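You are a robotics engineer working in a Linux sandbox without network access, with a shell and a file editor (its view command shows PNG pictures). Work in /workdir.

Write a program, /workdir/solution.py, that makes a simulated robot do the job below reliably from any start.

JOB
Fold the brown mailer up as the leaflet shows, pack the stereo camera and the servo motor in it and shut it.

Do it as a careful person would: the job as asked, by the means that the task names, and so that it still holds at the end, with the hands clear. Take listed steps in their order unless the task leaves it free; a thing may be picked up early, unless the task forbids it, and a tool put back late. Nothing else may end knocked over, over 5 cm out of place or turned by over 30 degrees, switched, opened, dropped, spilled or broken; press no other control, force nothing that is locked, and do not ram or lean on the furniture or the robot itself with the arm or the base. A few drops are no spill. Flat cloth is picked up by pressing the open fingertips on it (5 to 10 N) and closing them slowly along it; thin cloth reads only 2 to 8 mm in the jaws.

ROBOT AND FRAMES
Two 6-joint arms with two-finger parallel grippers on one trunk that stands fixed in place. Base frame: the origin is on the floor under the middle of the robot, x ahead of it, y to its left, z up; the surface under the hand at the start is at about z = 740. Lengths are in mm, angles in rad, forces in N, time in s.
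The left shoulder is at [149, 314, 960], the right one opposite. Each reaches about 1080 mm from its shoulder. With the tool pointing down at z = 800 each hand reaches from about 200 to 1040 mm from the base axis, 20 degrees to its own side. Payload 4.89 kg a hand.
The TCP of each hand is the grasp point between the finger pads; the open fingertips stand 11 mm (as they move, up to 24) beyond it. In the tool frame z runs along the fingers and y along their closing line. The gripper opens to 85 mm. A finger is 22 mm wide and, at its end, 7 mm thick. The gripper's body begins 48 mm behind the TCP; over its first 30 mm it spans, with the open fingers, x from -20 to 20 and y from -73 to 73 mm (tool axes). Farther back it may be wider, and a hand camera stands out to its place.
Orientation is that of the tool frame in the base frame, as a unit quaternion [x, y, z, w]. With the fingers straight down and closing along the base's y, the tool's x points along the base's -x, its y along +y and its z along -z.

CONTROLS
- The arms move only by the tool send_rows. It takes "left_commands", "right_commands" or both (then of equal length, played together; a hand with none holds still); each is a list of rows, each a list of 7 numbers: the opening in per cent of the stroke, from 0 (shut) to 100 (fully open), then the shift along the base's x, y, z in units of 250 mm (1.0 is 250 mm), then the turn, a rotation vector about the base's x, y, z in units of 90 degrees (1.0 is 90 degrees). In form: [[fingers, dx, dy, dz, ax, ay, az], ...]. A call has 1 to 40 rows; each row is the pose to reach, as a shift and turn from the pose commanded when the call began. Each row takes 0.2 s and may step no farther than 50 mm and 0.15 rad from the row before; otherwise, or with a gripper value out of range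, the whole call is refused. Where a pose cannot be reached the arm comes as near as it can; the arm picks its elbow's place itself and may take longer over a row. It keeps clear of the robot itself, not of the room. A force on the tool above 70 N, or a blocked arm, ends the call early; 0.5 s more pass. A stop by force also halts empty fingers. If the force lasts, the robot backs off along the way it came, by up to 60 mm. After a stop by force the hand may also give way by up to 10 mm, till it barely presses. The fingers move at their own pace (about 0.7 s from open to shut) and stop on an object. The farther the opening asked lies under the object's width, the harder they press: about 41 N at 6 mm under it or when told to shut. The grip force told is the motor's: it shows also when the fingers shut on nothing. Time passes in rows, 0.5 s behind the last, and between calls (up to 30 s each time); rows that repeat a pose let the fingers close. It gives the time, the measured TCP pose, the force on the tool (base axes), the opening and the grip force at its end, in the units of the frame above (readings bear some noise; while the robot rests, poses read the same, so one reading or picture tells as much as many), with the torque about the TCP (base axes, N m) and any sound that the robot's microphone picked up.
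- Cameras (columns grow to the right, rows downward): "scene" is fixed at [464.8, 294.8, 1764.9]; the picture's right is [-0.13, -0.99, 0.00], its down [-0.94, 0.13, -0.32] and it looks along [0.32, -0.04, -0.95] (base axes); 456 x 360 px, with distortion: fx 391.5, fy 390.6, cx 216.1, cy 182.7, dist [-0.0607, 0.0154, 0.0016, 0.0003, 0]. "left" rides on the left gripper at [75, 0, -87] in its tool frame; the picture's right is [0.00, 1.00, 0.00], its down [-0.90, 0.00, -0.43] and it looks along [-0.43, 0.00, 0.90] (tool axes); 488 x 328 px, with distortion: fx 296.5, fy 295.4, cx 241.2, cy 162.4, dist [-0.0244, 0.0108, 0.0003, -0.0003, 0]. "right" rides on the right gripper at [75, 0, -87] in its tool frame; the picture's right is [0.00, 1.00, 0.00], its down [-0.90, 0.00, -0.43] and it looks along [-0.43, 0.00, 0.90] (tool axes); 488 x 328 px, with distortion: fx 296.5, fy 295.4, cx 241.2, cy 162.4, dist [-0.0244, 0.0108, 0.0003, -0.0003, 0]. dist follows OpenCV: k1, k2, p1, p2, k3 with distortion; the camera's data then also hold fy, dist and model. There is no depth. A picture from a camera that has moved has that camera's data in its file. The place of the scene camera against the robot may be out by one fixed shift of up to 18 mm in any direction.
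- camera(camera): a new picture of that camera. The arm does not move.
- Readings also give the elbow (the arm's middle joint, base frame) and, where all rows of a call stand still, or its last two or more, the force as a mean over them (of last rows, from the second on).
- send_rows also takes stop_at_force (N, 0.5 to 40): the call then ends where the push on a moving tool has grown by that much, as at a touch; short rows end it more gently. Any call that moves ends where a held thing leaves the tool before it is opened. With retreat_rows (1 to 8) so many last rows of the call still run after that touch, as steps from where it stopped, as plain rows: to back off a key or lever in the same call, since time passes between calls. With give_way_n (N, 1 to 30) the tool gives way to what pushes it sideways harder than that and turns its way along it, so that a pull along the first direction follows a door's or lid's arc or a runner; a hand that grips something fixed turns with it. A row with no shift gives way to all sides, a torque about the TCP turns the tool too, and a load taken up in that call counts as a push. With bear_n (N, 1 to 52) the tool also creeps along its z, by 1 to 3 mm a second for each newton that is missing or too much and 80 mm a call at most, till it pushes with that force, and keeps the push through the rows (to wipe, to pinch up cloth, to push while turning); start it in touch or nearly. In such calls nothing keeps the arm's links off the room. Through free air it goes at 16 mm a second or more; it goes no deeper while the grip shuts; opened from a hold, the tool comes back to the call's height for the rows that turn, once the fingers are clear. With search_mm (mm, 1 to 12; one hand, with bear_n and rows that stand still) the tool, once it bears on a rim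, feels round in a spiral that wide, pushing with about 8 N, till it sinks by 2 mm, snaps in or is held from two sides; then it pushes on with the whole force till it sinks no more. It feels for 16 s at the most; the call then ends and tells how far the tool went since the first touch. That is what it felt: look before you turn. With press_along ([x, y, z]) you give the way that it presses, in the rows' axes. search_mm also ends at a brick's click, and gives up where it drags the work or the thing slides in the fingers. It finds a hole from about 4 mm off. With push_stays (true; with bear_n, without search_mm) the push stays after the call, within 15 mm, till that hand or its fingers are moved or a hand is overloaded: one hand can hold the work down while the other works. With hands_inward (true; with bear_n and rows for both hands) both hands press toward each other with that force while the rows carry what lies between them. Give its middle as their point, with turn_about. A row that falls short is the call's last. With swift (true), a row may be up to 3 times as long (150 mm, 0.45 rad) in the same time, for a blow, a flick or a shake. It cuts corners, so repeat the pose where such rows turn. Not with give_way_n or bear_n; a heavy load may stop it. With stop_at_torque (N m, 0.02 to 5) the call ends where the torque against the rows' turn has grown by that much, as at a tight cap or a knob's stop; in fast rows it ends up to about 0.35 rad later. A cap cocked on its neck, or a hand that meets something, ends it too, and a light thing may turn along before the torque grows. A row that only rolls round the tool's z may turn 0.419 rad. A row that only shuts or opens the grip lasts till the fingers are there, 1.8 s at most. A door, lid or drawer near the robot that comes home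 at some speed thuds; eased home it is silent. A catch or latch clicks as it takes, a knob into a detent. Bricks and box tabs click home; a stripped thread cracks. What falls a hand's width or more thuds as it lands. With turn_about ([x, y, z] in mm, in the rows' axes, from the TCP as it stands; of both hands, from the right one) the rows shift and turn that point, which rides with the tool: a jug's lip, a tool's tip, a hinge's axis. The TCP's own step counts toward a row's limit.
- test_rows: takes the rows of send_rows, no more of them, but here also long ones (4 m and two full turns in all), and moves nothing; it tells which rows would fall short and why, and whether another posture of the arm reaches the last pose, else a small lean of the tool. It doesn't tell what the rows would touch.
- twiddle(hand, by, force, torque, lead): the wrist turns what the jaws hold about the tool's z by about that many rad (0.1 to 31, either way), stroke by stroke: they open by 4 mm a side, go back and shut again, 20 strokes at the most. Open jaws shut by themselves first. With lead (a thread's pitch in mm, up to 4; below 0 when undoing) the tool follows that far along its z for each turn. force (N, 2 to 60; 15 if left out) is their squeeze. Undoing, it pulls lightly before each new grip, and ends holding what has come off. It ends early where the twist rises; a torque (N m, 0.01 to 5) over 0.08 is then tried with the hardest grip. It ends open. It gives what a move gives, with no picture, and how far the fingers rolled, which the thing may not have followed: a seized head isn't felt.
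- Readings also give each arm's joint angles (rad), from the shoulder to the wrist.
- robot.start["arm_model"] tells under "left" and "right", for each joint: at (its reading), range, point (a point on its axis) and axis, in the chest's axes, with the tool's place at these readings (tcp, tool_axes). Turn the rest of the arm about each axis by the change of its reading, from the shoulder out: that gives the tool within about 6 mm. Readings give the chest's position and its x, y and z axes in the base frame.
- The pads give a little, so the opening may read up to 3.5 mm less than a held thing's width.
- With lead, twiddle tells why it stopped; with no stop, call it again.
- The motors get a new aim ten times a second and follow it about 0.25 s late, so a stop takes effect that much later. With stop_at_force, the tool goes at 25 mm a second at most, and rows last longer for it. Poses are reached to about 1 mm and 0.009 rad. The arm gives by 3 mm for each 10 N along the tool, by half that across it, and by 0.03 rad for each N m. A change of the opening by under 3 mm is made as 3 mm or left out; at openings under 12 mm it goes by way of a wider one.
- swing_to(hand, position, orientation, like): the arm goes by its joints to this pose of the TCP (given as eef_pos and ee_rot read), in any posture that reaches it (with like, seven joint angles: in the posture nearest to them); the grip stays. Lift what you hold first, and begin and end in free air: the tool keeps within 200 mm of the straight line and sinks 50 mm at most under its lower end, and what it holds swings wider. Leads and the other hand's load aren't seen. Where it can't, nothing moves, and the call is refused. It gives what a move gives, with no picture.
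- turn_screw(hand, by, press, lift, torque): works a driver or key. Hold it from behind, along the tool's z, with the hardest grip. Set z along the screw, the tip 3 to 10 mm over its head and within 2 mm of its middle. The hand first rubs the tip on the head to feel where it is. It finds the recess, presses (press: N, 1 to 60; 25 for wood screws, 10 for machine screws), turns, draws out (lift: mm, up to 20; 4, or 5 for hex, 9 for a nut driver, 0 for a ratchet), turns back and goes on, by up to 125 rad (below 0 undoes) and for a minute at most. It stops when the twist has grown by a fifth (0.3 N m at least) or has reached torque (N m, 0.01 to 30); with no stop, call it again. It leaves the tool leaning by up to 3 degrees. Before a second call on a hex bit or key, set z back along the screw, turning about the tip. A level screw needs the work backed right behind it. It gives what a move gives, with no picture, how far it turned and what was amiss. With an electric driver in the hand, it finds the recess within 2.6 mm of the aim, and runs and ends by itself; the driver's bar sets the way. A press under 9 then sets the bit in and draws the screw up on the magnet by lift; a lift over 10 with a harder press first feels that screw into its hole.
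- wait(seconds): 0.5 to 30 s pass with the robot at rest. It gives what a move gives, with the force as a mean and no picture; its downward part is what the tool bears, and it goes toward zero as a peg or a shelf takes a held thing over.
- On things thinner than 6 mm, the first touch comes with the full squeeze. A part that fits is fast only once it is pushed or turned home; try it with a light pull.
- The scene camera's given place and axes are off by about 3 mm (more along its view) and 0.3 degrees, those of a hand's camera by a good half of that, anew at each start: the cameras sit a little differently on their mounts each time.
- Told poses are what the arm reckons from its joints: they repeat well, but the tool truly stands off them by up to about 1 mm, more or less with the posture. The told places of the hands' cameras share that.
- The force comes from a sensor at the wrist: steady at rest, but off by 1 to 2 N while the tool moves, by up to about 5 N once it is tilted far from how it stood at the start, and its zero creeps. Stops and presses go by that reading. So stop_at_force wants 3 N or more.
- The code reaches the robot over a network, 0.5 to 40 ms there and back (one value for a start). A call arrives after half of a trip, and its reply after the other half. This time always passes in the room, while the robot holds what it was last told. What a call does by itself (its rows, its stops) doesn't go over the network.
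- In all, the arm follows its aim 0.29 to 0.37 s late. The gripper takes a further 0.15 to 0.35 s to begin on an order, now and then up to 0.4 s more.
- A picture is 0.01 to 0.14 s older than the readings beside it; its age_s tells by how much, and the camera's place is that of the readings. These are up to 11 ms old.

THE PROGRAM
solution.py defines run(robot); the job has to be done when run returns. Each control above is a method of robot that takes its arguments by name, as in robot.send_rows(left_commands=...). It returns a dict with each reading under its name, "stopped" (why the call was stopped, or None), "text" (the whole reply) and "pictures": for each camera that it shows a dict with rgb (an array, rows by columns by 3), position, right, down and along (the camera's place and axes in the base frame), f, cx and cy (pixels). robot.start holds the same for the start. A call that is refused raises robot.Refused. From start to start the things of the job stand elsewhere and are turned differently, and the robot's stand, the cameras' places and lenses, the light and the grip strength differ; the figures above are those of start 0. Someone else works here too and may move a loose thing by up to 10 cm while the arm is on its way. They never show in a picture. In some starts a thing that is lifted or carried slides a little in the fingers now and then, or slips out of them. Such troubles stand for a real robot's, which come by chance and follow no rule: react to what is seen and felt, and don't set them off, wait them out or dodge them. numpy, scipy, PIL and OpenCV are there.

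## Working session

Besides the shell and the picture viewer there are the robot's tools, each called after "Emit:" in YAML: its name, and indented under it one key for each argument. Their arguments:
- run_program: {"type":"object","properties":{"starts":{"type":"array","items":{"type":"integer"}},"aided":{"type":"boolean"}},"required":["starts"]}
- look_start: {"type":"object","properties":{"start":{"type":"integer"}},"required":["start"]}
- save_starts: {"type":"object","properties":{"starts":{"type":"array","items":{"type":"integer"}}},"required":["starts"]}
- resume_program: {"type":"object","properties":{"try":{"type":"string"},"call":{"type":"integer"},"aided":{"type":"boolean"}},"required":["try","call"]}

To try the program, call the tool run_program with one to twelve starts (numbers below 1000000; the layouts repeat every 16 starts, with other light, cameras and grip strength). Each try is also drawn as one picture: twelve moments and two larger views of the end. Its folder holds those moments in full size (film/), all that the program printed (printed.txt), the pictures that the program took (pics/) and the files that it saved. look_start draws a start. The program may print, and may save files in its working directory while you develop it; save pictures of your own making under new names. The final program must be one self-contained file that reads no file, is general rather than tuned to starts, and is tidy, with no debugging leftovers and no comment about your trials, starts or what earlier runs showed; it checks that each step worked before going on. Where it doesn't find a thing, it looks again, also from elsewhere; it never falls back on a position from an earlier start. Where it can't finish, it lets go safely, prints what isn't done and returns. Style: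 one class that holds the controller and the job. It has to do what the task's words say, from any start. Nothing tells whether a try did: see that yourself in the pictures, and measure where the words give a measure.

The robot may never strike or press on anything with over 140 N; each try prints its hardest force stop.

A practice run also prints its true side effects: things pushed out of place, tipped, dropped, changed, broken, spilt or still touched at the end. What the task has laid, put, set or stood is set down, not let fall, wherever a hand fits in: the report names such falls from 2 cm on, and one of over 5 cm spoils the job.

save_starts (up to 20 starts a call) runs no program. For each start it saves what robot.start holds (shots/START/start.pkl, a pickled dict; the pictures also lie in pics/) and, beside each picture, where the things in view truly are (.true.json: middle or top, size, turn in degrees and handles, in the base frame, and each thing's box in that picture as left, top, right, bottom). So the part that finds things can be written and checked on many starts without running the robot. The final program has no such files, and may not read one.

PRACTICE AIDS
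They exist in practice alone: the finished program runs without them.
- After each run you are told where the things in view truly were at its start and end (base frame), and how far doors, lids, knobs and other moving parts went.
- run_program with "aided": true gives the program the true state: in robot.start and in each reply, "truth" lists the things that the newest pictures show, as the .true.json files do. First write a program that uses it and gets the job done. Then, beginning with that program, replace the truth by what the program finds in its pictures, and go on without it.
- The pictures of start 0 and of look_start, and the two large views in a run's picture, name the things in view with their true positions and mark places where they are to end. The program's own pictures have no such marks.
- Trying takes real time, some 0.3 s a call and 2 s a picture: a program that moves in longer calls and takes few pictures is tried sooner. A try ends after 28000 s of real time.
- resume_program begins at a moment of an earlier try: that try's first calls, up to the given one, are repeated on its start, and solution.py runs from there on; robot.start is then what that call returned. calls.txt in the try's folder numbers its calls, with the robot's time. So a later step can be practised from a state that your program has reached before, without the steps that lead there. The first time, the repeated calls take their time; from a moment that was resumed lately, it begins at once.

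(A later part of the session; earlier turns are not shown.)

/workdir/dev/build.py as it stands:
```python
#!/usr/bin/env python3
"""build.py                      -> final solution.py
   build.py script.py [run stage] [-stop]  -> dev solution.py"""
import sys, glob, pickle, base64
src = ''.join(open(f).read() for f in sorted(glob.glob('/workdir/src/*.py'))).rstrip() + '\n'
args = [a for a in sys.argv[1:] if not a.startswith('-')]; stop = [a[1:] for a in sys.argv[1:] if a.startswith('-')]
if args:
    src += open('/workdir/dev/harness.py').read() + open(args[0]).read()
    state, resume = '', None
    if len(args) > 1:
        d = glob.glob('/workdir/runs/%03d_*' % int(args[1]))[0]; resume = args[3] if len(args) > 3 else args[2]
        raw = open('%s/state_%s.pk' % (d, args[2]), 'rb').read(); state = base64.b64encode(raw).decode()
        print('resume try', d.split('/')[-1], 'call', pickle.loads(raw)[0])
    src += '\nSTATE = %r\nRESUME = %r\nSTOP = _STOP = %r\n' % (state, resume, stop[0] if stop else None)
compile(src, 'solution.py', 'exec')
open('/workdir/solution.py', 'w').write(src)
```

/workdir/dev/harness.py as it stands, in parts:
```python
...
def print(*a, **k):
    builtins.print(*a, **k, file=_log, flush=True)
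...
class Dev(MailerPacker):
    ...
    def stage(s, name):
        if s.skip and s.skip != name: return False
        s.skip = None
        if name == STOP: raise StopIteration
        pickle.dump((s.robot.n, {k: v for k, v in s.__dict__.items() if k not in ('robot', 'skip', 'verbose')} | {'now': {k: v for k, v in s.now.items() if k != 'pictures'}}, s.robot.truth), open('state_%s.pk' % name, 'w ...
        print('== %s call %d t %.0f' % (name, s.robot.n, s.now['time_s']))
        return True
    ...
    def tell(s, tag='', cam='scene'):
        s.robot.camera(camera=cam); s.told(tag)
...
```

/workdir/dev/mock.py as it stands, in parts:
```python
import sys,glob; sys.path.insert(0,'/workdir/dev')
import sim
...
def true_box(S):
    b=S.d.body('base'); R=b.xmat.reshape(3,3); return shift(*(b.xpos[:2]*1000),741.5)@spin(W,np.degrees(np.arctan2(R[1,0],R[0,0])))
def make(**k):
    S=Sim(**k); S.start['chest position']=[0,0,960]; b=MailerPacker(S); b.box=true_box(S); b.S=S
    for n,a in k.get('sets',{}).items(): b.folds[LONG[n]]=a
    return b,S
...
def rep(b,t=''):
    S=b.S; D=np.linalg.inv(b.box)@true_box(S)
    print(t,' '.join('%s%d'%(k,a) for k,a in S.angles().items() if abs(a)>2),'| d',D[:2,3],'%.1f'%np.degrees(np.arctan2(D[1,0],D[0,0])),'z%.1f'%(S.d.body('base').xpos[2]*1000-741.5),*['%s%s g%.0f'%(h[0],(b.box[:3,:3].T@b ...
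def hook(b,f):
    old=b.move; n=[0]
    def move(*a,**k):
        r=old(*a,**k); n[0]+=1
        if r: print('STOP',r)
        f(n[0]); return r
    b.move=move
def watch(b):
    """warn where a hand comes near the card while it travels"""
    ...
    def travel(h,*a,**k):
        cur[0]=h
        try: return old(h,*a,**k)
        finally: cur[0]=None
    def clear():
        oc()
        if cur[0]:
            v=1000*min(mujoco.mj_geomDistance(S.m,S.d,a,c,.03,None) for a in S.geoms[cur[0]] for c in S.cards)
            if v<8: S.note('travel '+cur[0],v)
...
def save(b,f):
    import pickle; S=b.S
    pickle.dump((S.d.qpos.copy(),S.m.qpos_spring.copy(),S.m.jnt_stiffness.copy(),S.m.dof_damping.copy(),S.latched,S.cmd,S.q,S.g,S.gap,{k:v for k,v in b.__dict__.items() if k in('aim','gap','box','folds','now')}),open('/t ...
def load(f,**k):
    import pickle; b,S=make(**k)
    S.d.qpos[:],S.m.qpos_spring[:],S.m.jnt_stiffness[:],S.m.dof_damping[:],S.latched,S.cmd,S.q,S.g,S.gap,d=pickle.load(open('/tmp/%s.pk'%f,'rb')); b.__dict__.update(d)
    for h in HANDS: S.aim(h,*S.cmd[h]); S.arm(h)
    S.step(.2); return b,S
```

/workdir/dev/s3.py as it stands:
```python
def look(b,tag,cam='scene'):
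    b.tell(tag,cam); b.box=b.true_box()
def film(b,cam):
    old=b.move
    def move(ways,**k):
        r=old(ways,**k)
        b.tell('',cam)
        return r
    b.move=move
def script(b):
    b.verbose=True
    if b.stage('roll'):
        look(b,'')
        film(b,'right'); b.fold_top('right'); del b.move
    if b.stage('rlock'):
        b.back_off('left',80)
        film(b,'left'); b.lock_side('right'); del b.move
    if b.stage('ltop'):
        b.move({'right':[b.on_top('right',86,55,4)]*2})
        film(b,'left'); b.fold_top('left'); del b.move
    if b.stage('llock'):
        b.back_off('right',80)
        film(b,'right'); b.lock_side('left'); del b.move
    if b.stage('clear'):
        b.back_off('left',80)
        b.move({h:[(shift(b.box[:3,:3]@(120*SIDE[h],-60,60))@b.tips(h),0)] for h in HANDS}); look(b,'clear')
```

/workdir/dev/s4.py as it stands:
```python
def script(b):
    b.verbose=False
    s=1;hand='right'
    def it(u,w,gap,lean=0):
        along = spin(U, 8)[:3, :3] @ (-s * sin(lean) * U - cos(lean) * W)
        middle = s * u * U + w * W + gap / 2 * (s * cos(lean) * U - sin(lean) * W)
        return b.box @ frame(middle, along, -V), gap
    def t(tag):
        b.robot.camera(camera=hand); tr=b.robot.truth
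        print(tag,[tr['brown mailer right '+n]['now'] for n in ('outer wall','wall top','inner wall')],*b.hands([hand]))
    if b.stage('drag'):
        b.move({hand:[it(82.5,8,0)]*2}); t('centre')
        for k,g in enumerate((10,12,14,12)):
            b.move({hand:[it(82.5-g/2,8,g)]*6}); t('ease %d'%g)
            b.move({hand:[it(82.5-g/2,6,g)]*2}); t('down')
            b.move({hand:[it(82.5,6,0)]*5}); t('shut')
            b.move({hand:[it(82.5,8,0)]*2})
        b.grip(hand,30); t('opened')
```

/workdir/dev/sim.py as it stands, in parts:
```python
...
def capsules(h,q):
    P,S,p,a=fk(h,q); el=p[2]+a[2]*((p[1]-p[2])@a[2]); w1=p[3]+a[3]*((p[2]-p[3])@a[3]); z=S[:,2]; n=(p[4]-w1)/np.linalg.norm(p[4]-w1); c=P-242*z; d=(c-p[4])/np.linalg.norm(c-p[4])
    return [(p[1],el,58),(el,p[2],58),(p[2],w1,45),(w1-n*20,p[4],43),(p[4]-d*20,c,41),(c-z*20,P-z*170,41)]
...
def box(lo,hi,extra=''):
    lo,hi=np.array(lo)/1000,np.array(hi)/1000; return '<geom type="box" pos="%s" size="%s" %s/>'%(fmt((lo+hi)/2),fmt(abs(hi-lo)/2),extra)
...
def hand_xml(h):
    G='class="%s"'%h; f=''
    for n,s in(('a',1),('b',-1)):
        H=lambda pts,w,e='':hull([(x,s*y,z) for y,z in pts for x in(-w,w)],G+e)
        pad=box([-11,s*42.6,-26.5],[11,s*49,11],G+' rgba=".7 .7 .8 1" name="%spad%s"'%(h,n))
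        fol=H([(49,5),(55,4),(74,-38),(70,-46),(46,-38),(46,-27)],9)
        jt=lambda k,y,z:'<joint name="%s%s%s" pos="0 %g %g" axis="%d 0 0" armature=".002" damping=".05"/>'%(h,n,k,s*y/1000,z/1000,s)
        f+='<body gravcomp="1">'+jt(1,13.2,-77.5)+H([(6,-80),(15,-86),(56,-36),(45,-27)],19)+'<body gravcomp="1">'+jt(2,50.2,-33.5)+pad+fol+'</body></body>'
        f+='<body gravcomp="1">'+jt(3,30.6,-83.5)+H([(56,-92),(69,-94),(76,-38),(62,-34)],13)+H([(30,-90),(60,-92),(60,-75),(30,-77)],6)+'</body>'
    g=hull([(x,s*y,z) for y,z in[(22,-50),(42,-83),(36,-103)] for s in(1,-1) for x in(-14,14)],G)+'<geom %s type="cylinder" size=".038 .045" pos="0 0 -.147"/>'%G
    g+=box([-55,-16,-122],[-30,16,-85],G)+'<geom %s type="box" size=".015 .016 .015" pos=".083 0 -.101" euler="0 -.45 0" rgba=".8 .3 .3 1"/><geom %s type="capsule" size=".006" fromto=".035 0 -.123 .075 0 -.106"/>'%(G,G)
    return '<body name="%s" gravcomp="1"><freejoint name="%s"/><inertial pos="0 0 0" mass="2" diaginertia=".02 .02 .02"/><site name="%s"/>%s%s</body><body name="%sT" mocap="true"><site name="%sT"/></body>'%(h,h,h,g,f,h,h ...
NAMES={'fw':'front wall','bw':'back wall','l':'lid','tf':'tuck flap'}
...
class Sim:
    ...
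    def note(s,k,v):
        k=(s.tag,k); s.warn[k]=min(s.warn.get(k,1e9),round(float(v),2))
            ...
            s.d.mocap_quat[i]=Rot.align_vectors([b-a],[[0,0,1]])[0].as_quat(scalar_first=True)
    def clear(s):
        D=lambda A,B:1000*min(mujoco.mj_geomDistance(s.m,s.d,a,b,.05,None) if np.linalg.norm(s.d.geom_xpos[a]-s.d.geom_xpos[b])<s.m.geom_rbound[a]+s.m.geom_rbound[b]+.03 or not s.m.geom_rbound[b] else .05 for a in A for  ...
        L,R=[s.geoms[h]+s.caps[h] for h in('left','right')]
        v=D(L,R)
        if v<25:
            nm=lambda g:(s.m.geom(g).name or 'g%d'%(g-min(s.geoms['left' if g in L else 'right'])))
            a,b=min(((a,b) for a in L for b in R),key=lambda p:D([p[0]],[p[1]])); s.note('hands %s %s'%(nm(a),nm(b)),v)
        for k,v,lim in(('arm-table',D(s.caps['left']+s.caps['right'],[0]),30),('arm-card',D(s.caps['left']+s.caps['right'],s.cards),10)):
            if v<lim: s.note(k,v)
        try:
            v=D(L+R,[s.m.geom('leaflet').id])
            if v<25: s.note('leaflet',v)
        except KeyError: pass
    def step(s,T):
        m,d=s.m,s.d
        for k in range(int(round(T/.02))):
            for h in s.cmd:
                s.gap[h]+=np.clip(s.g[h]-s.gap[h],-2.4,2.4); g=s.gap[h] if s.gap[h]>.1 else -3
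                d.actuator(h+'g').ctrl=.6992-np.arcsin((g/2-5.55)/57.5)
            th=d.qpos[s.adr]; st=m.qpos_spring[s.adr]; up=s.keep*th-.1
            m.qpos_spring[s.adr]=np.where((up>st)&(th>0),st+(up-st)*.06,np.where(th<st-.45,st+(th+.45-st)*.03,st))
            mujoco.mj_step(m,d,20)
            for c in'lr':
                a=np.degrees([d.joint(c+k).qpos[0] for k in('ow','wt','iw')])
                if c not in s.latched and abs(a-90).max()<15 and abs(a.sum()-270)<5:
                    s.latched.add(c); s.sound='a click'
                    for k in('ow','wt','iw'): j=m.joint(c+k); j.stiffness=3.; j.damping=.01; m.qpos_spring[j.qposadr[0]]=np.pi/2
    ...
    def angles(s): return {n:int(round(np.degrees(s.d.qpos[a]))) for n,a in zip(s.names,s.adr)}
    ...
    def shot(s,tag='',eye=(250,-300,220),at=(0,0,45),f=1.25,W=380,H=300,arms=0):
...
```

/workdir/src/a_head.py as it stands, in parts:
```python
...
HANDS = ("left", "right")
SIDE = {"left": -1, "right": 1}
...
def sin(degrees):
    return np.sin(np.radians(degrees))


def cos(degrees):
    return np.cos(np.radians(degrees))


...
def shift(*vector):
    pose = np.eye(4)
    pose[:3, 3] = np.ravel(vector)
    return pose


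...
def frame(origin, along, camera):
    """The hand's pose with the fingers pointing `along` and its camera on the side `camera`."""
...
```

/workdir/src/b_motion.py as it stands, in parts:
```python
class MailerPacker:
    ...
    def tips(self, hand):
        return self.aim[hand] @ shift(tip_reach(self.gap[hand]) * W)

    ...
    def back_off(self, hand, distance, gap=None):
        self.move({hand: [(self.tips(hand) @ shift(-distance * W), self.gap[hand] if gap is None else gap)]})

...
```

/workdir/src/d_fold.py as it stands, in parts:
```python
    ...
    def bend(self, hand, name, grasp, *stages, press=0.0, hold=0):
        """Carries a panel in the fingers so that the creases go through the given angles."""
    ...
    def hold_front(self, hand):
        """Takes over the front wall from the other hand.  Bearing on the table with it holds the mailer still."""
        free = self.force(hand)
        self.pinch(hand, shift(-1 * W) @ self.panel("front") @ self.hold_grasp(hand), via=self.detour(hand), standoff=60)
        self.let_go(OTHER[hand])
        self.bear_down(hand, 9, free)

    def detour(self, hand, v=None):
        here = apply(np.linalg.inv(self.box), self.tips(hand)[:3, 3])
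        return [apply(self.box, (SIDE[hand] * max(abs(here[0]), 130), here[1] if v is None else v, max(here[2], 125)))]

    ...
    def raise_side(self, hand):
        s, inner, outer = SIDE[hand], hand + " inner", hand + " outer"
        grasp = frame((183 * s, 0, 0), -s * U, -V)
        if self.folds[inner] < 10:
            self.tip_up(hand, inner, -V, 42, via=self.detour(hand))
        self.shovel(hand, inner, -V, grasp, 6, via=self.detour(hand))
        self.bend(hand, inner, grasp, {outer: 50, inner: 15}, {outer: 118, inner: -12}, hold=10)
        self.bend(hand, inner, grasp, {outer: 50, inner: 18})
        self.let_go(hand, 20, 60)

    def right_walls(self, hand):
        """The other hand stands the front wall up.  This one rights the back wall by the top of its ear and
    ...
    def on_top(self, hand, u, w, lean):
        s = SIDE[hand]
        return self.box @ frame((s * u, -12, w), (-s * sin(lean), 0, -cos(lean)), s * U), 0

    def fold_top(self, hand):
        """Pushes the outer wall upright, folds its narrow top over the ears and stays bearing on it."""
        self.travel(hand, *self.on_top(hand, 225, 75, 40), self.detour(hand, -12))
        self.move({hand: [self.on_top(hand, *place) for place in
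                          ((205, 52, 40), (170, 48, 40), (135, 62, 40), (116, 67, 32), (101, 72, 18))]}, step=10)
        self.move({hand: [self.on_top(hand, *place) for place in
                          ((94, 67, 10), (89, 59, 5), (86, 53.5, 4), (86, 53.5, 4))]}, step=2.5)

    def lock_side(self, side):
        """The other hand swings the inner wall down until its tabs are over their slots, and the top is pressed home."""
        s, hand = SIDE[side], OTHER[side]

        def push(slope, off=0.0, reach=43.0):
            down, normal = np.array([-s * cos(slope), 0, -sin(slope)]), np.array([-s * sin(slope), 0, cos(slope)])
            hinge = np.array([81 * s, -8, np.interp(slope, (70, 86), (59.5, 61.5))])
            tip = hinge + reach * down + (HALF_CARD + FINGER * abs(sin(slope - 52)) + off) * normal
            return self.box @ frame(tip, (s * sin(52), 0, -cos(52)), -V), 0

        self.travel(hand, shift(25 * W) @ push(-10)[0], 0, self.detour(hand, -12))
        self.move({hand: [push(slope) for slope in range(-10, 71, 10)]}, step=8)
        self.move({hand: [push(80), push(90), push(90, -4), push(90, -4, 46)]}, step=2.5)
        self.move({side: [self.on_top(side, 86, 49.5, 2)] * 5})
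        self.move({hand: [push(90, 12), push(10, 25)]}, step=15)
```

```bash
cd /workdir; ls /tmp/*.pk; cat > dev/t2.py <<'E'
import sys; sys.path.insert(0,'/workdir/dev')
from mock import *
b,S=load('sides',c=(420,15),yaw=-90,mu=.9); watch(b)
view={'eye':(30,-520,260),'at':(0,0,90),'f':1.1,'arms':0}
def sh(t): S.shot(t,**view); rep(b,t)
def hk(k):
    S.tag='m%d'%k
    if k>=int(sys.argv[1]): sh('m%d'%k)
hook(b,hk)
try:
    b.box=true_box(S); b.folds['back']=S.angles()['bw']
    b.right_walls('left'); sh('righted')
    b.fold_top('right'); b.back_off('left',80); b.lock_side('right')
    b.move({'right':[b.on_top('right',86,55,4)]*2})
    b.fold_top('left'); b.back_off('right',80); b.lock_side('left')
    b.back_off('left',80)
    b.move({h:[(shift(b.box[:3,:3]@(120*SIDE[h],-60,60))@b.tips(h),0)] for h in HANDS})
    save(b,'box')
finally:
    S.film(cols=5); print(*[(k,v) for k,v in S.warn.items() if 'force' not in k[1] and not('joint' in k[1] and v>.08)],sep='\n')
E
python dev/t2.py 10
```

```text
/tmp/sides.pk
m10 rfe58 lfe59 fw55 rbe59 lbe60 l-4 bw49 riw15 rwt3 row29 liw15 lwt3 low29 | d [ 1.9 16.6] 2.8 z-0.1
righted rfe58 lfe59 fw55 rbe59 lbe60 l-4 bw49 riw15 rwt3 row29 liw15 lwt3 low29 | d [ 1.9 16.6] 2.8 z-0.1
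m11 rfe58 lfe59 fw55 rbe59 lbe60 l-3 bw50 riw15 rwt3 row29 liw15 lwt3 low29 | d [ 2.5 19. ] 3.5 z-0.1
m12 rfe59 lfe59 fw54 rbe59 lbe60 l-4 bw49 riw21 rwt10 row46 liw15 lwt3 low29 | d [-43.8  32.5] -6.8 z8.3
m13 rfe58 lfe59 fw55 rbe59 lbe60 l-3 bw50 riw32 rwt21 row35 liw15 lwt3 low29 | d [-61.6  44.8] -7.7 z-0.1 r[ 1. -0.  1.] g0
m14 rfe58 lfe59 fw55 rbe59 lbe60 l-3 bw50 riw32 rwt21 row35 liw15 lwt3 low29 | d [-61.6  44.8] -7.7 z-0.1 r[ 1. -0.  1.] g0
m15 rfe58 lfe59 fw55 rbe59 lbe60 l-3 bw50 riw32 rwt21 row35 liw15 lwt3 low29 | d [-61.6  44.8] -7.7 z-0.1 r[ 1. -0.  1.] g0
m16 rfe30 lfe59 fw49 rbe59 lbe60 l-3 bw50 riw47 rwt54 row21 liw15 lwt3 low29 | d [-61.3  32.1] 0.5 z27.6 l[-2.  0.  4.] g0 r[ 1.  0. -0.] g0
m17 rfe23 lfe59 fw48 rbe59 lbe60 l-3 bw50 riw54 rwt62 row16 liw15 lwt3 low29 | d [-51.7  28.9] 2.2 z24.7 l[-1.  1.  9.] g0 r[ 1.  1. -0.] g0
m18 rfe23 lfe59 fw48 rbe59 lbe60 l-3 bw50 riw62 rwt55 row16 liw15 lwt3 low29 | d [-51.8  29. ] 2.3 z24.7 l[-1.  0.  9.] g0 r[2. 1. 5.] g0
m19 rfe48 lfe59 fw55 rbe59 lbe60 l-3 bw50 riw58 rwt56 row6 liw15 lwt3 low29 | d [-55.8  29. ] 1.9 z-0.1 r[1. 0. 2.] g0
m20 rfe48 lfe59 fw55 rbe59 lbe60 l-3 bw50 riw54 rwt53 row11 liw15 lwt3 low29 | d [-55.8  29. ] 1.9 z-0.1 r[0. 0. 1.] g0
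m21 rfe48 lfe59 fw55 rbe59 lbe60 l-3 bw50 riw54 rwt53 row11 liw15 lwt3 low29 | d [-55.9  29. ] 1.9 z-0.1 r[0. 0. 1.] g0
m22 rfe48 lfe59 fw55 rbe59 lbe60 l-3 bw50 riw54 rwt53 row13 liw17 lwt14 low29 | d [-56.6  27.4] 2.9 z-0.1 r[1. 0. 1.] g0
m23 rfe48 lfe59 fw55 rbe59 lbe60 l-3 bw50 riw54 rwt53 row13 liw17 lwt14 low29 | d [-56.6  27.4] 2.9 z-0.1 r[1. 0. 1.] g0
m24 rfe48 lfe59 fw55 rbe59 lbe60 l-4 bw48 riw24 rwt24 row29 liw17 lwt14 low29 | d [-64.8  15.5] -5.6 z4.1
m25 rfe48 lfe59 fw55 rbe59 lbe60 l-3 bw50 riw24 rwt24 row29 liw17 lwt14 low29 | d [-63.2  19.7] -4.3 z-0.1
m26 rfe44 lfe59 fw55 rbe59 lbe60 l-3 bw50 riw24 rwt24 row29 liw17 lwt14 low29 | d [-64.2  23.2] -5.0 z-0.1
m27 rfe48 lfe59 fw55 rbe59 lbe60 l-3 bw50 riw24 rwt24 row29 liw17 lwt14 low29 | d [-63.3  25.9] -4.2 z-0.1
m28 rfe48 lfe59 fw55 rbe59 lbe60 l-3 bw50 riw24 rwt24 row29 liw17 lwt14 low29 | d [-62.7  27.6] -3.7 z-0.1
m29 rfe48 lfe59 fw55 rbe59 lbe60 l-3 bw50 riw24 rwt24 row29 liw17 lwt14 low29 | d [-59.   28.6] -2.1 z-0.1
m30 rfe48 lfe59 fw55 rbe59 lbe60 l-3 bw50 riw24 rwt24 row29 liw17 lwt14 low29 | d [-58.6  29.9] -1.8 z-0.1
m31 rfe48 lfe59 fw55 rbe59 lbe60 l-3 bw50 riw24 rwt24 row29 liw17 lwt14 low29 | d [-58.1  31.6] -1.3 z-0.1
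(('m14', 'hands leftpadb g10'), 0.0)
(('m15', 'hands g13 g2'), 20.58)
(('m15', 'hands g7 g12'), 0.0)
(('m15', 'hands leftpada g7'), 0.0)
(('m15', 'hands g12 g10'), 0.0)
(('m15', 'hands g12 rightpada'), 0.0)
(('m15', 'hands leftpadb g12'), 0.0)
(('m15', 'arm-card'), 8.86)
(('m16', 'hands g12 rightpada'), 0.0)
(('m16', 'hands leftpada g12'), 0.0)
(('m16', 'hands g12 rightpadb'), 0.0)
(('m16', 'hands g13 g10'), 0.0)
(('m16', 'hands g10 g10'), 0.0)
(('m16', 'arm-card'), 5.7)
(('m17', 'hands g7 g12'), 0.0)
(('m17', 'arm-card'), 5.64)
(('m17', 'hands g0 g5'), 0.0)
(('m17', 'hands g7 rightpadb'), 0.0)
(('m17', 'hands g0 g12'), 0.0)
(('m17', 'hands g10 rightpadb'), 0.0)
(('m18', 'hands g0 rightpadb'), 0.0)
(('m18', 'arm-card'), 2.04)
(('m18', 'hands g14 g5'), 0.0)
(('m18', 'hands g12 rightpada'), 0.0)
(('m18', 'hands g13 g2'), 16.72)
(('m18', 'hands leftpada rightpada'), 0.0)
(('m20', 'travel left'), 0.0)
(('m24', 'hands g2 g7'), 0.0)
(('m24', 'hands g2 g8'), 20.22)
(('m25', 'hands g2 g8'), 20.38)
(('m25', 'hands g2 g5'), 0.0)
(('m25', 'hands leftpadb g8'), 0.0)
(('m25', 'hands g10 g8'), 0.0)
(('m25', 'hands g7 g7'), 0.0)
(('m25', 'hands g12 rightpadb'), 0.0)
(('m26', 'hands leftpada g7'), 0.0)
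(('m26', 'arm-card'), 7.77)
(('m26', 'hands g12 g7'), 0.0)
(('m26', 'hands leftpadb rightpada'), 0.0)
(('m26', 'hands leftpadb g7'), 11.09)
(('m26', 'hands g12 g12'), 0.0)
(('m26', 'hands leftpada rightpada'), 0.0)
(('m26', 'hands g10 g8'), 0.0)
(('m27', 'hands leftpadb g7'), 5.19)
(('m27', 'arm-card'), 6.69)
(('m27', 'hands leftpada g12'), 0.0)
(('m27', 'hands leftpada g7'), 0.0)
(('m27', 'hands g12 g7'), 0.0)
(('m28', 'hands leftpada g7'), 0.0)
(('m28', 'arm-card'), 6.92)
(('m28', 'hands g5 g7'), 0.0)
(('m28', 'hands g2 g8'), 16.52)
(('m28', 'hands g12 rightpadb'), 0.0)
```

```bash
cd /workdir; cat >> dev/mock.py <<'E'
def stiff(S,*names):
    for n in names: j=S.m.joint(n); j.stiffness=3.; j.damping=.01
def heavy(S,kg=2):
    S.m.body('base').mass=kg; S.m.body('base').inertia*=kg/.01
def warns(S,n=14):
    w={}
    for (t,k),v in S.warn.items():
        if 'force' in k or ('joint' in k and v>.08): continue
        kk=(t,k.split()[0] if k.startswith('hands') else k)
        if kk not in w or v<w[kk][1]: w[kk]=(k,v)
    print(*['%s: %s %s'%(t,k,v) for (t,_),(k,v) in list(w.items())[:n]],sep='\n')
E
cat > dev/t2.py <<'E'
import sys; sys.path.insert(0,'/workdir/dev')
from mock import *
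b,S=make(c=(420,15),yaw=-90,mu=.9,sets=dict(fw=89,bw=89,rfe=85,rbe=85,lfe=85,lbe=85,row=48,low=40,liw=30,riw=4)); watch(b); stiff(S,'fw','bw'); heavy(S)
view={'eye':(30,-520,260),'at':(0,0,90),'f':1.1,'arms':0}
def sh(t): S.shot(t,**view); rep(b,t)
def hk(k):
    sh('m%d'%k); S.tag='m%d'%(k+1)
hook(b,hk)
try:
    b.fold_top('right'); b.lock_side('right')
    b.move({'right':[b.on_top('right',86,55,4)]*2})
    b.fold_top('left'); b.back_off('right',80); b.lock_side('left')
finally:
    S.film(cols=5); warns(S)
E
python dev/t2.py | cut -c1-150 | sed -e 's/[rl][fb]e[0-9]* //g'
```

```text
m1 fw89 bw89 riw4 row46 liw30 low38 | d [ 0. -0.] -0.0 z-0.2
m2 fw89 bw89 riw10 rwt10 row85 liw30 low38 | d [ 0. -0.] -0.0 z-0.2 r[1. 0. 1.] g0
m3 fw89 bw89 riw6 rwt86 row90 liw30 low38 | d [-0.  0.] 0.0 z-0.2 r[ 4.  2. 22.] g0
m4 fw89 bw89 riw6 rwt86 row90 liw30 low38 | d [-0.  0.] 0.0 z-0.2 r[ 4.  2. 22.] g0
m5 fw89 bw89 riw70 rwt88 row90 liw30 low38 | d [-0.  0.] -0.0 z-0.2 l[-1. -0.  2.] g0 r[ 2.  2. 22.] g0
m6 fw89 bw89 riw90 rwt91 row90 liw30 low38 | d [-0. -0.] -0.0 z-0.2 l[-7. -0.  6.] g0 r[ 2.  3. 22.] g0
m7 fw89 bw89 riw90 rwt91 row90 liw30 low38 | d [-0. -0.] -0.0 z-0.3 l[-7. -0.  5.] g0 r[ 4.  2. 34.] g0
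m8 fw89 bw89 riw90 rwt90 row90 liw30 low38 | d [-0. -0.] -0.0 z-0.3 r[ 4.  2. 34.] g0
m9 fw89 bw89 riw90 rwt90 row90 liw30 low38 | d [-0. -0.] -0.0 z-0.2 r[ 4.  3. 17.] g0
m10 fw89 bw89 riw90 rwt90 row90 liw30 low38 | d [-0.  -0.1] -0.0 z-0.2 r[ 4.  3. 17.] g0
m11 fw89 bw89 riw90 rwt90 row90 liw44 lwt22 low75 | d [-0.1 -0.1] -0.0 z-0.2 l[-1.  1.  1.] g0 r[ 2.  3. 17.] g0
m12 fw89 bw89 riw90 rwt90 row90 liw8 lwt96 low79 | d [-0.1 -0.1] -0.0 z-0.3 l[-3.  1. 21.] g0 r[ 1.  3. 17.] g0
m13 fw89 bw89 riw90 rwt90 row90 liw7 lwt97 low79 | d [-0.1 -0.1] -0.0 z-0.3 l[-2.  0. 21.] g0
m14 fw89 bw89 riw90 rwt90 row90 liw7 lwt97 low79 | d [-0.  -0.1] -0.1 z-0.3 l[-2.  1. 21.] g0
m15 fw89 bw89 riw90 rwt90 row90 liw105 lwt45 low86 | d [-2.6 -0.6] -0.3 z-0.2 l[21. -4. 39.] g0 r[13. -3.  0.] g0
m16 fw89 bw89 riw90 rwt90 row90 liw85 lwt88 low88 | d [-6.5 -3.9] -2.8 z-0.3 l[15. -7. 25.] g0 r[ 2. -0.  2.] g0
m17 fw89 bw90 riw90 rwt90 row90 liw82 lwt91 low88 | d [-6.5 -3.9] -2.8 z-0.4 l[15. -7. 35.] g0 r[ 2. -0.  1.] g0
m18 fw89 bw89 riw90 rwt90 row90 liw34 lwt92 low86 | d [-6.5 -3.9] -2.8 z-0.4 l[ 3. -7. 36.] g0
m4: hands leftpadb g10 0.0
m5: hands leftpada g12 0.0
m6: hands g13 g10 0.0
m7: hands leftpadb rightpadb 0.0
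m8: hands g12 rightpada 0.0
m9: hands leftpadb rightpadb 0.0
m10: travel left 0.0
m14: travel right 7.79
m14: hands g2 g8 0.0
m15: hands g7 rightpada 0.0
m16: hands leftpada g7 0.0
m17: hands g5 g5 0.0
m18: hands leftpada g7 0.0
```

View /workdir/pics/sim.png

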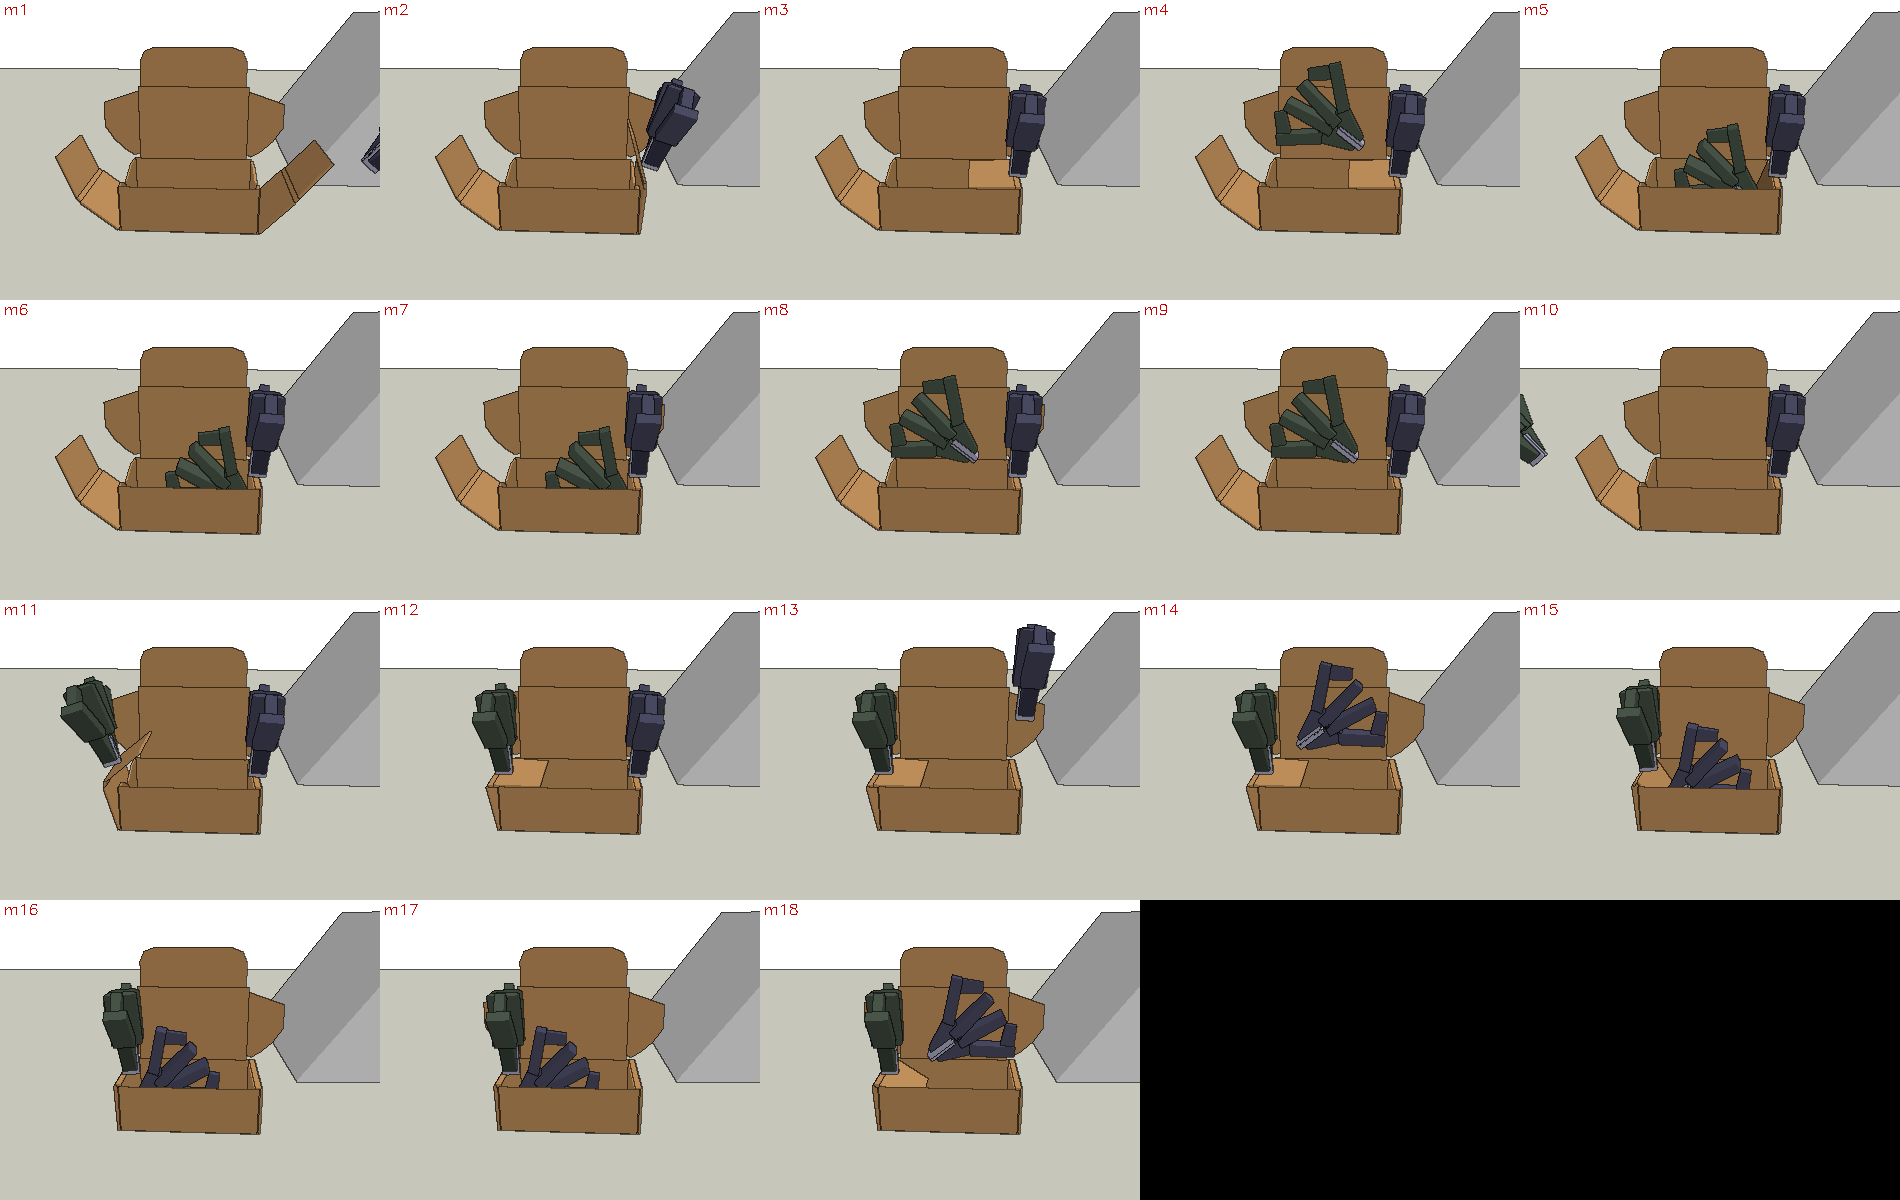

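```bash
cd /workdir; python - <<'E'
p='/workdir/dev/sim.py'; s=open(p).read()
i=s.index("    def clear(s):"); j=s.index("    def step(s,T):")
s=s[:i]+'''    def cloud(s,geoms):
        m,d=s.m,s.d; P=[];I=[]
        if not hasattr(s,'loc'): s.loc={}
        for g in geoms:
            if g not in s.loc:
                t=m.geom_type[g]; z=m.geom_size[g]
                if t==7: k=m.geom_dataid[g]; v=m.mesh_vert[m.mesh_vertadr[k]:m.mesh_vertadr[k]+m.mesh_vertnum[k]]
                elif t==6: v=np.array([[a,b,c] for a in(-1,1) for b in(-1,1) for c in(-1,1)])*z
                else: v=np.array([[z[0]*np.cos(a),z[0]*np.sin(a),c*z[1]] for a in np.arange(16)*np.pi/8 for c in(-1,1)])
                from scipy.spatial import ConvexHull
                out=[]
                for a,b,c in v[ConvexHull(v).simplices]:
                    n=int(max(np.linalg.norm(a-b),np.linalg.norm(a-c),np.linalg.norm(c-b))/.004)+1
                    out+=[a+(b-a)*i/n+(c-a)*j/n for i in range(n+1) for j in range(n+1-i)]
                out=np.array(out); s.loc[g]=out[np.unique(np.round(out/.004),axis=0,return_index=True)[1]]
            P.append(s.loc[g]@d.geom_xmat[g].reshape(3,3).T+d.geom_xpos[g]); I.append(np.full(len(P[-1]),g))
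        return np.vstack(P)*1000,np.concatenate(I)
    def name(s,g,h): return ['palm','body','box','cam','rod','link','pad','hull','coupler','driver','link','pad','hull','coupler','driver'][g-s.geoms[h][0]]
    def clear(s):
        from scipy.spatial import cKDTree as T
        C={h:s.cloud(s.geoms[h]) for h in s.cmd}; K=s.cloud(s.cards); s.C,s.K=C,T(K[0])
        B={h:np.array([[*(a+(b-a)*t),r,k] for k,(a,b,r) in enumerate(capsules(h,s.q[h])) for t in np.linspace(0,1,2+int(np.linalg.norm(b-a)/20))]) for h in s.cmd}
        TR=T(C['right'][0]); dd,ii=TR.query(C['left'][0],distance_upper_bound=25); k=dd.argmin()
        if dd[k]<25: s.note('hands %s %s'%(s.name(C['left'][1][k],'left'),s.name(C['right'][1][ii[k]],'right')),dd[k])
        L,R=B['left'],B['right']; D=np.linalg.norm(L[:,None,:3]-R[None,:,:3],axis=2)-L[:,None,3]-R[None,:,3]; a,b=np.unravel_index(D.argmin(),D.shape)
        v=min(D.min(),(TR.query(L[:,:3])[0]-L[:,3]).min(),(T(C['left'][0]).query(R[:,:3])[0]-R[:,3]).min())
        if v<30: s.note('arms',v)
        A=np.vstack([L,R]); v=(A[:,2]-A[:,3]).min()-740
        if v<30: s.note('arm-table',v)
        v=(s.K.query(A[:,:3])[0]-A[:,3]).min()
        if v<12: s.note('arm-card',v)
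        for h in s.cmd:
            P,I=C[h]; far=np.array([s.name(g,h) not in('pad','hull') for g in s.geoms[h]])[I-s.geoms[h][0]]
            dd,ii=s.K.query(P[far],distance_upper_bound=8); k=dd.argmin()
            if dd[k]<6: s.note('touch %s %s %s'%(h,s.name(I[far][k],h),s.m.body(s.m.geom_bodyid[K[1][ii[k]]]).name),dd[k])
            if P[far][:,2].min()<748: s.note('hand-table '+h,P[far][:,2].min()-740)
        X=np.vstack([A[:,:4],np.c_[np.vstack([C[h][0][::20] for h in C]),np.zeros(len(C['left'][0][::20])*2)]]); nrm=np.array([0,265,195])/329.
        v=(np.linalg.norm(np.maximum(np.c_[540-X[:,0],(X[:,:3]-[0,-150,740])@nrm,X[:,2]-1005,-345-X[:,1]],0),axis=1)-X[:,3]).min()
        if v<25: s.note('leaflet',v)
'''+s[j:]
s=s.replace('<inertial pos="0 0 0" mass="2" diaginertia=".02 .02 .02"/>','<geom type="sphere" size=".001" pos="0 0 -.12" mass="1.6" contype="0" conaffinity="0"/>').replace('<freejoint name="%s"/><geom type="sphere"','<joint type="free" name="%s" armature=".02"/><geom type="sphere"')
open(p,'w').write(s)
p='/workdir/dev/mock.py'; s=open(p).read()
s=s.replace("v=1000*min(mujoco.mj_geomDistance(S.m,S.d,a,c,.03,None) for a in S.geoms[cur[0]] for c in S.cards)","v=S.K.query(S.C[cur[0]][0],distance_upper_bound=9)[0].min()")
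open(p,'w').write(s)
p='/workdir/src/d_fold.py'; s=open(p).read()
s=s.replace("(116, 67, 32), (101, 72, 18))]}, step=10)","(116, 68, 32), (101, 73, 20))]}, step=10)")
s=s.replace("((94, 67, 10), (89, 59, 5), (86, 53.5, 4), (86, 53.5, 4))","((93, 70, 16), (87, 66, 12), (85, 61, 8), (85, 54, 5), (85, 54, 5))")
open(p,'w').write(s)
E
python dev/t2.py | cut -c1-150 | sed -e 's/[rl][fb]e[0-9]* //g' | grep -v '^m[1-9] \|^m10 '
```

```text
m11 fw89 bw89 riw89 rwt89 row88 liw42 lwt19 low75 | d [ 0. -0.] 0.0 z-0.2 l[-1.  0.  1.] g0 r[-12.   2.  18.] g0
m12 fw89 bw89 riw90 rwt90 row89 liw9 lwt95 low79 | d [0. 0.] 0.0 z-0.3 l[-3.  1. 20.] g0 r[-6.  3. 17.] g0
m13 fw89 bw89 riw90 rwt90 row90 liw9 lwt96 low79 | d [ 0. -0.] 0.0 z-0.3 l[-3.  2. 20.] g0
m14 fw89 bw89 riw90 rwt90 row90 liw9 lwt96 low79 | d [ 0.1 -0. ] 0.0 z-0.3 l[-3.  2. 20.] g0
m15 fw89 bw89 riw90 rwt90 row90 liw106 lwt44 low86 | d [-2.5 -0.5] -0.2 z-0.2 l[19. -3. 38.] g0 r[13. -4.  0.] g0
m16 fw89 bw89 riw90 rwt90 row90 liw84 lwt89 low88 | d [-6.3 -2.6] -1.6 z-0.3 l[15. -4. 24.] g0 r[ 2. -0.  2.] g0
m17 fw89 bw89 riw90 rwt90 row90 liw83 lwt90 low88 | d [-6.2 -2.6] -1.6 z-0.3 l[15. -5. 36.] g0 r[ 2. -0.  1.] g0
m18 fw89 bw89 riw90 rwt90 row90 liw33 lwt92 low86 | d [-6.2 -2.6] -1.7 z-0.4 l[ 3. -4. 35.] g0
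m2: touch right link riw 3.87
m3: touch right coupler rlw 3.89
m4: touch right coupler rlw 4.38
m4: hands coupler box 24.91
m5: hands hull pad 22.79
m5: touch right coupler rlw 4.16
m6: hands hull pad 8.43
m6: touch right coupler rlw 3.66
m7: hands hull pad 8.98
m7: touch right coupler rlw 4.2
m8: hands hull pad 13.59
m8: touch right coupler rlw 4.56
m9: touch right coupler rlw 3.49
m10: touch right coupler rlw 3.51
```

```bash
cd /workdir; python - <<'E'
p='/workdir/src/d_fold.py'; s=open(p).read()
i=s.index("        self.travel(hand, *self.on_top(hand, 225"); j=s.index("    def lock_side")
s=s[:i]+'''        self.travel(hand, *self.on_top(hand, 225, 75, 42), self.detour(hand, -15))
        self.move({hand: [self.on_top(hand, u, w, 42) for u, w in ((205, 52), (170, 48), (135, 58), (104, 66))]}, step=10)
        self.move({hand: [self.on_top(hand, *place) for place in
                          ((93, 66, 42), (85, 63.5, 42), (83, 61, 40), (83, 57, 25), (85, 54, 5), (85, 54, 5))]}, 2.5, 4)

'''+s[j:]
s=s.replace("frame((s * u, -12, w)","frame((s * u, -15, w)").replace("self.on_top(side, 86, 49.5, 2)","self.on_top(side, 85, 49.5, 3)")
open(p,'w').write(s)
E
python dev/t2.py | cut -c1-150 | sed -e 's/[rl][fb]e[0-9]* //g' | grep -v '^m[14-9] \|^m10 '; sed -i 's/86,55,4/85,55,4/' dev/s3.py; python dev/build.py dev/s3.py 24 roll
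```

```text
m2 fw89 bw89 riw-33 row90 liw30 low38 | d [-0.   0.1] 0.1 z-0.2 r[ 7.  2. 10.] g0
m3 fw89 bw89 riw-108 rwt107 row90 liw30 low39 | d [-10.4   0.6] -0.3 z-0.3 r[ 2.  0. 51.] g0
m11 fw90 bw89 riw-108 rwt107 row90 liw37 lwt17 low84 | d [-10.4   0.5] -0.3 z-0.3 l[-1. -1.  1.] g0 r[ 2. -0. 48.] g0
m12 fw90 bw89 riw-108 rwt107 row90 liw30 lwt86 low90 | d [-10.4   0.5] -0.3 z-0.4 l[-13.  -0.  22.] g0 r[ 2.  2. 48.] g0
m13 fw90 bw89 riw-86 rwt45 row46 liw30 lwt85 low90 | d [-10.4   0.5] -0.3 z-0.3 l[-11.   0.  22.] g0
m14 fw89 bw89 riw-86 rwt45 row46 liw30 lwt85 low90 | d [-10.4   0.5] -0.2 z-0.3 l[-10.  -1.  23.] g0
m15 fw89 bw89 riw-86 rwt45 row46 liw60 lwt86 low90 | d [-10.4   0.5] -0.2 z-0.3 l[-8. -1. 22.] g0 r[1. 0. 1.] g0
m16 fw89 bw89 riw-86 rwt45 row46 liw69 lwt99 low90 | d [-10.4   0.6] -0.2 z-0.3 l[-5. -1. 22.] g0 r[2. 0. 0.] g0
m17 fw89 bw89 riw-86 rwt45 row46 liw68 lwt100 low90 | d [-10.4   0.6] -0.2 z-0.4 l[-4. -2. 35.] g0 r[ 1. -0.  0.] g0
m18 fw89 bw89 riw-86 rwt45 row46 liw31 lwt88 low90 | d [-10.4   0.6] -0.2 z-0.4 l[-5. -1. 36.] g0
m2: touch right link riw 2.21
m3: touch right link riw 2.05
m4: touch right link riw 2.05
m5: touch right link riw 2.05
m6: hands hull pad 19.39
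m6: touch right link riw 2.05
m7: hands hull pad 19.41
m7: touch right link riw 2.01
m8: hands hull pad 20.48
m8: touch right link riw 2.01
m9: touch right link riw 2.02
m10: touch right link riw 2.02
m10: travel left 7.66
m11: touch right link riw 2.02
resume try 024_start11 call 154
```

```bash
cd /workdir; python - <<'E'
p='/workdir/src/d_fold.py'; s=open(p).read()
s=s.replace("for u, w in ((205, 52), (170, 48), (135, 58), (104, 66))]}, step=10)","for u, w in\n                          ((205, 52), (178, 55), (155, 74), (130, 84), (112, 72), (101, 67))]}, step=10)")
open(p,'w').write(s)
E
python dev/t2.py | cut -c1-150 | sed -e 's/[rl][fb]e[0-9]* //g' | grep -v '^m[14789] \|^m10 '; python dev/build.py dev/s3.py 24 roll
```

```text
m2 fw89 bw89 riw9 rwt9 row84 liw30 low38 | d [ 0. -0.] -0.0 z-0.2 r[1. 0. 1.] g0
m3 fw89 bw89 riw5 rwt89 row87 liw30 low38 | d [ 0. -0.] -0.0 z-0.2 r[ 1.  1. 22.] g0
m5 fw89 bw89 riw69 rwt87 row87 liw30 low38 | d [ 0. -0.] -0.0 z-0.2 l[-3. -0.  0.] g0 r[-7.  1. 23.] g0
m6 fw89 bw89 riw91 rwt91 row88 liw30 low38 | d [ 0. -0.] -0.0 z-0.2 l[-5. -0.  4.] g0 r[-8.  1. 22.] g0
m11 fw89 bw89 riw89 rwt89 row88 liw57 lwt49 low51 | d [ 0. -0.] 0.0 z-0.2 l[-1.  0.  2.] g0 r[-14.   1.  18.] g0
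m12 fw89 bw89 riw90 rwt90 row89 liw42 lwt75 low60 | d [0. 0.] 0.1 z-0.3 l[-4.  0. 16.] g0 r[-6.  3. 18.] g0
m13 fw89 bw89 riw90 rwt90 row90 liw41 lwt75 low60 | d [ 0.1 -0. ] 0.1 z-0.3 l[-4.  1. 16.] g0
m14 fw89 bw89 riw90 rwt90 row90 liw41 lwt75 low60 | d [ 0.1 -0.1] 0.0 z-0.3 l[-4.  0. 17.] g0
m15 fw89 bw89 riw90 rwt90 row90 liw41 lwt75 low60 | d [ 0.1 -0.1] 0.0 z-0.3 l[-4.  1. 16.] g0
m16 fw89 bw89 riw90 rwt90 row90 liw64 lwt56 low55 | d [ 0.1 -0.1] 0.0 z-0.3 l[-10.  -2.  15.] g0 r[11.  0.  1.] g0
m17 fw89 bw89 riw90 rwt90 row90 liw71 lwt50 low56 | d [ 0.1 -0.1] 0.0 z-0.3 l[-10.  -2.  29.] g0 r[12.  0. -3.] g0
m18 fw89 bw89 riw90 rwt90 row90 liw65 lwt55 low57 | d [ 0.1 -0.1] 0.0 z-0.4 l[-1. -2. 31.] g0
m4: hands coupler box 24.88
m5: hands hull pad 22.49
m6: hands hull pad 7.68
m7: hands hull pad 8.65
m8: hands hull pad 13.28
m14: hands box coupler 22.61
m15: hands pad hull 22.41
m16: hands pad hull 13.12
m17: hands pad hull 12.71
m18: hands pad hull 14.24
resume try 024_start11 call 154
```

```bash
cd /workdir; python - <<'E'
p='/workdir/src/d_fold.py'; s=open(p).read()
s=s.replace("for u, w in\n                          ((205, 52), (178, 55), (155, 74), (130, 84), (112, 72), (101, 67))]}, step=10)","for u, w in ((195, 48), (165, 40), (135, 57), (104, 66))]}, step=10)")
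s=s.replace("(83, 61, 40), (83, 57, 25), (85, 54, 5), (85, 54, 5))","(84, 61, 40), (84, 57, 25), (85.5, 54, 5), (85.5, 54, 5))")
s=s.replace('''        self.bend(hand, inner, grasp, {outer: 50, inner: 18})
''','''        self.bend(hand, inner, grasp, {outer: 45, inner: 35}, {outer: 35, inner: 78}, hold=5)
        self.bend(hand, inner, grasp, {outer: 45, inner: 35})
''')
open(p,'w').write(s)
E
sed -i 's/riw=4/riw=26/' dev/t2.py; python dev/t2.py | cut -c1-150 | sed -e 's/[rl][fb]e[0-9]* //g' | grep -v '^m[14789] \|^m1[034] '; ls runs/023*/*.pk
python - <<'E'
s=open('/workdir/dev/s3.py').read()
s=s.replace("    if b.stage('roll'):",'''    b.verbose=False
    if b.stage('rside'):
        b.raise_side('right'); b.tell('rside')
    if b.stage('swap2'):
        b.hold_front('right'); b.tell('swap')
    if b.stage('lside'):
        b.raise_side('left'); b.tell('lside')
    if b.stage('right'):
        look(b,''); b.folds['back']=51
        b.right_walls('left'); b.tell('righted')
    b.verbose=True
    if b.stage('roll'):''')
open('/workdir/dev/s3.py','w').write(s)
E
python dev/build.py dev/s3.py 23 rside
```

```text
m2 fw89 bw89 riw39 rwt18 row75 liw30 low38 | d [ 0. -0.] -0.0 z-0.2 r[1. 1. 2.] g0
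m3 fw89 bw89 riw15 rwt93 row82 liw30 low38 | d [ 0. -0.] -0.0 z-0.2 r[ 1.  2. 20.] g0
m5 fw89 bw89 riw90 rwt66 row86 liw30 low38 | d [ 0. -0.] -0.0 z-0.2 l[-9.  0. -2.] g0 r[-19.   1.  31.] g0
m6 fw89 bw89 riw91 rwt90 row89 liw30 low38 | d [ 1.3 -0.2] 0.1 z-0.2 l[-2.  0.  1.] g0 r[-13.   0.  22.] g0
m11 fw89 bw89 riw89 rwt89 row88 liw41 lwt17 low74 | d [ 1.3 -0.2] 0.2 z-0.2 l[-1.  0.  1.] g0 r[-13.   0.  19.] g0
m12 fw89 bw89 riw90 rwt90 row89 liw15 lwt93 low82 | d [ 1.3 -0.2] 0.2 z-0.3 l[-1.  0. 21.] g0 r[-4.  2. 17.] g0
m15 fw89 bw89 riw90 rwt90 row90 liw74 lwt84 low87 | d [ 1.3 -0.3] 0.2 z-0.3 l[14.  1. 22.] g0 r[ 4. -1. -0.] g0
m16 fw89 bw89 riw90 rwt90 row90 liw90 lwt91 low88 | d [ 1.3 -0.3] 0.1 z-0.3 l[ 5. -3. 21.] g0 r[ 8. -0.  5.] g0
m17 fw89 bw89 riw90 rwt90 row90 liw90 lwt91 low89 | d [ 1.4 -0.3] 0.0 z-0.4 l[-2. -2. 34.] g0 r[10. -0.  5.] g0
m18 fw89 bw89 riw90 rwt90 row90 liw90 lwt90 low89 | d [ 1.4 -0.3] 0.0 z-0.4 l[ 0. -3. 35.] g0
m5: hands coupler box 23.75
m6: hands hull pad 7.58
m6: touch right coupler rlw 5.77
m7: hands hull pad 8.1
m8: hands hull pad 13.56
m9: touch right coupler rlw 5.9
m10: touch right coupler rlw 5.9
m11: touch right coupler rlw 5.92
m12: touch right coupler rlw 5.85
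m14: hands box coupler 23.58
m15: hands pad hull 22.67
m15: touch left coupler llw 5.92
m16: hands pad hull 9.1
m16: touch left coupler llw 5.92
runs/023_start11/state_end.pk
runs/023_start11/state_lside.pk
runs/023_start11/state_rbe.pk
runs/023_start11/state_rfe.pk
runs/023_start11/state_rside.pk
runs/023_start11/state_swap2.pk
resume try 023_start11 call 108
```

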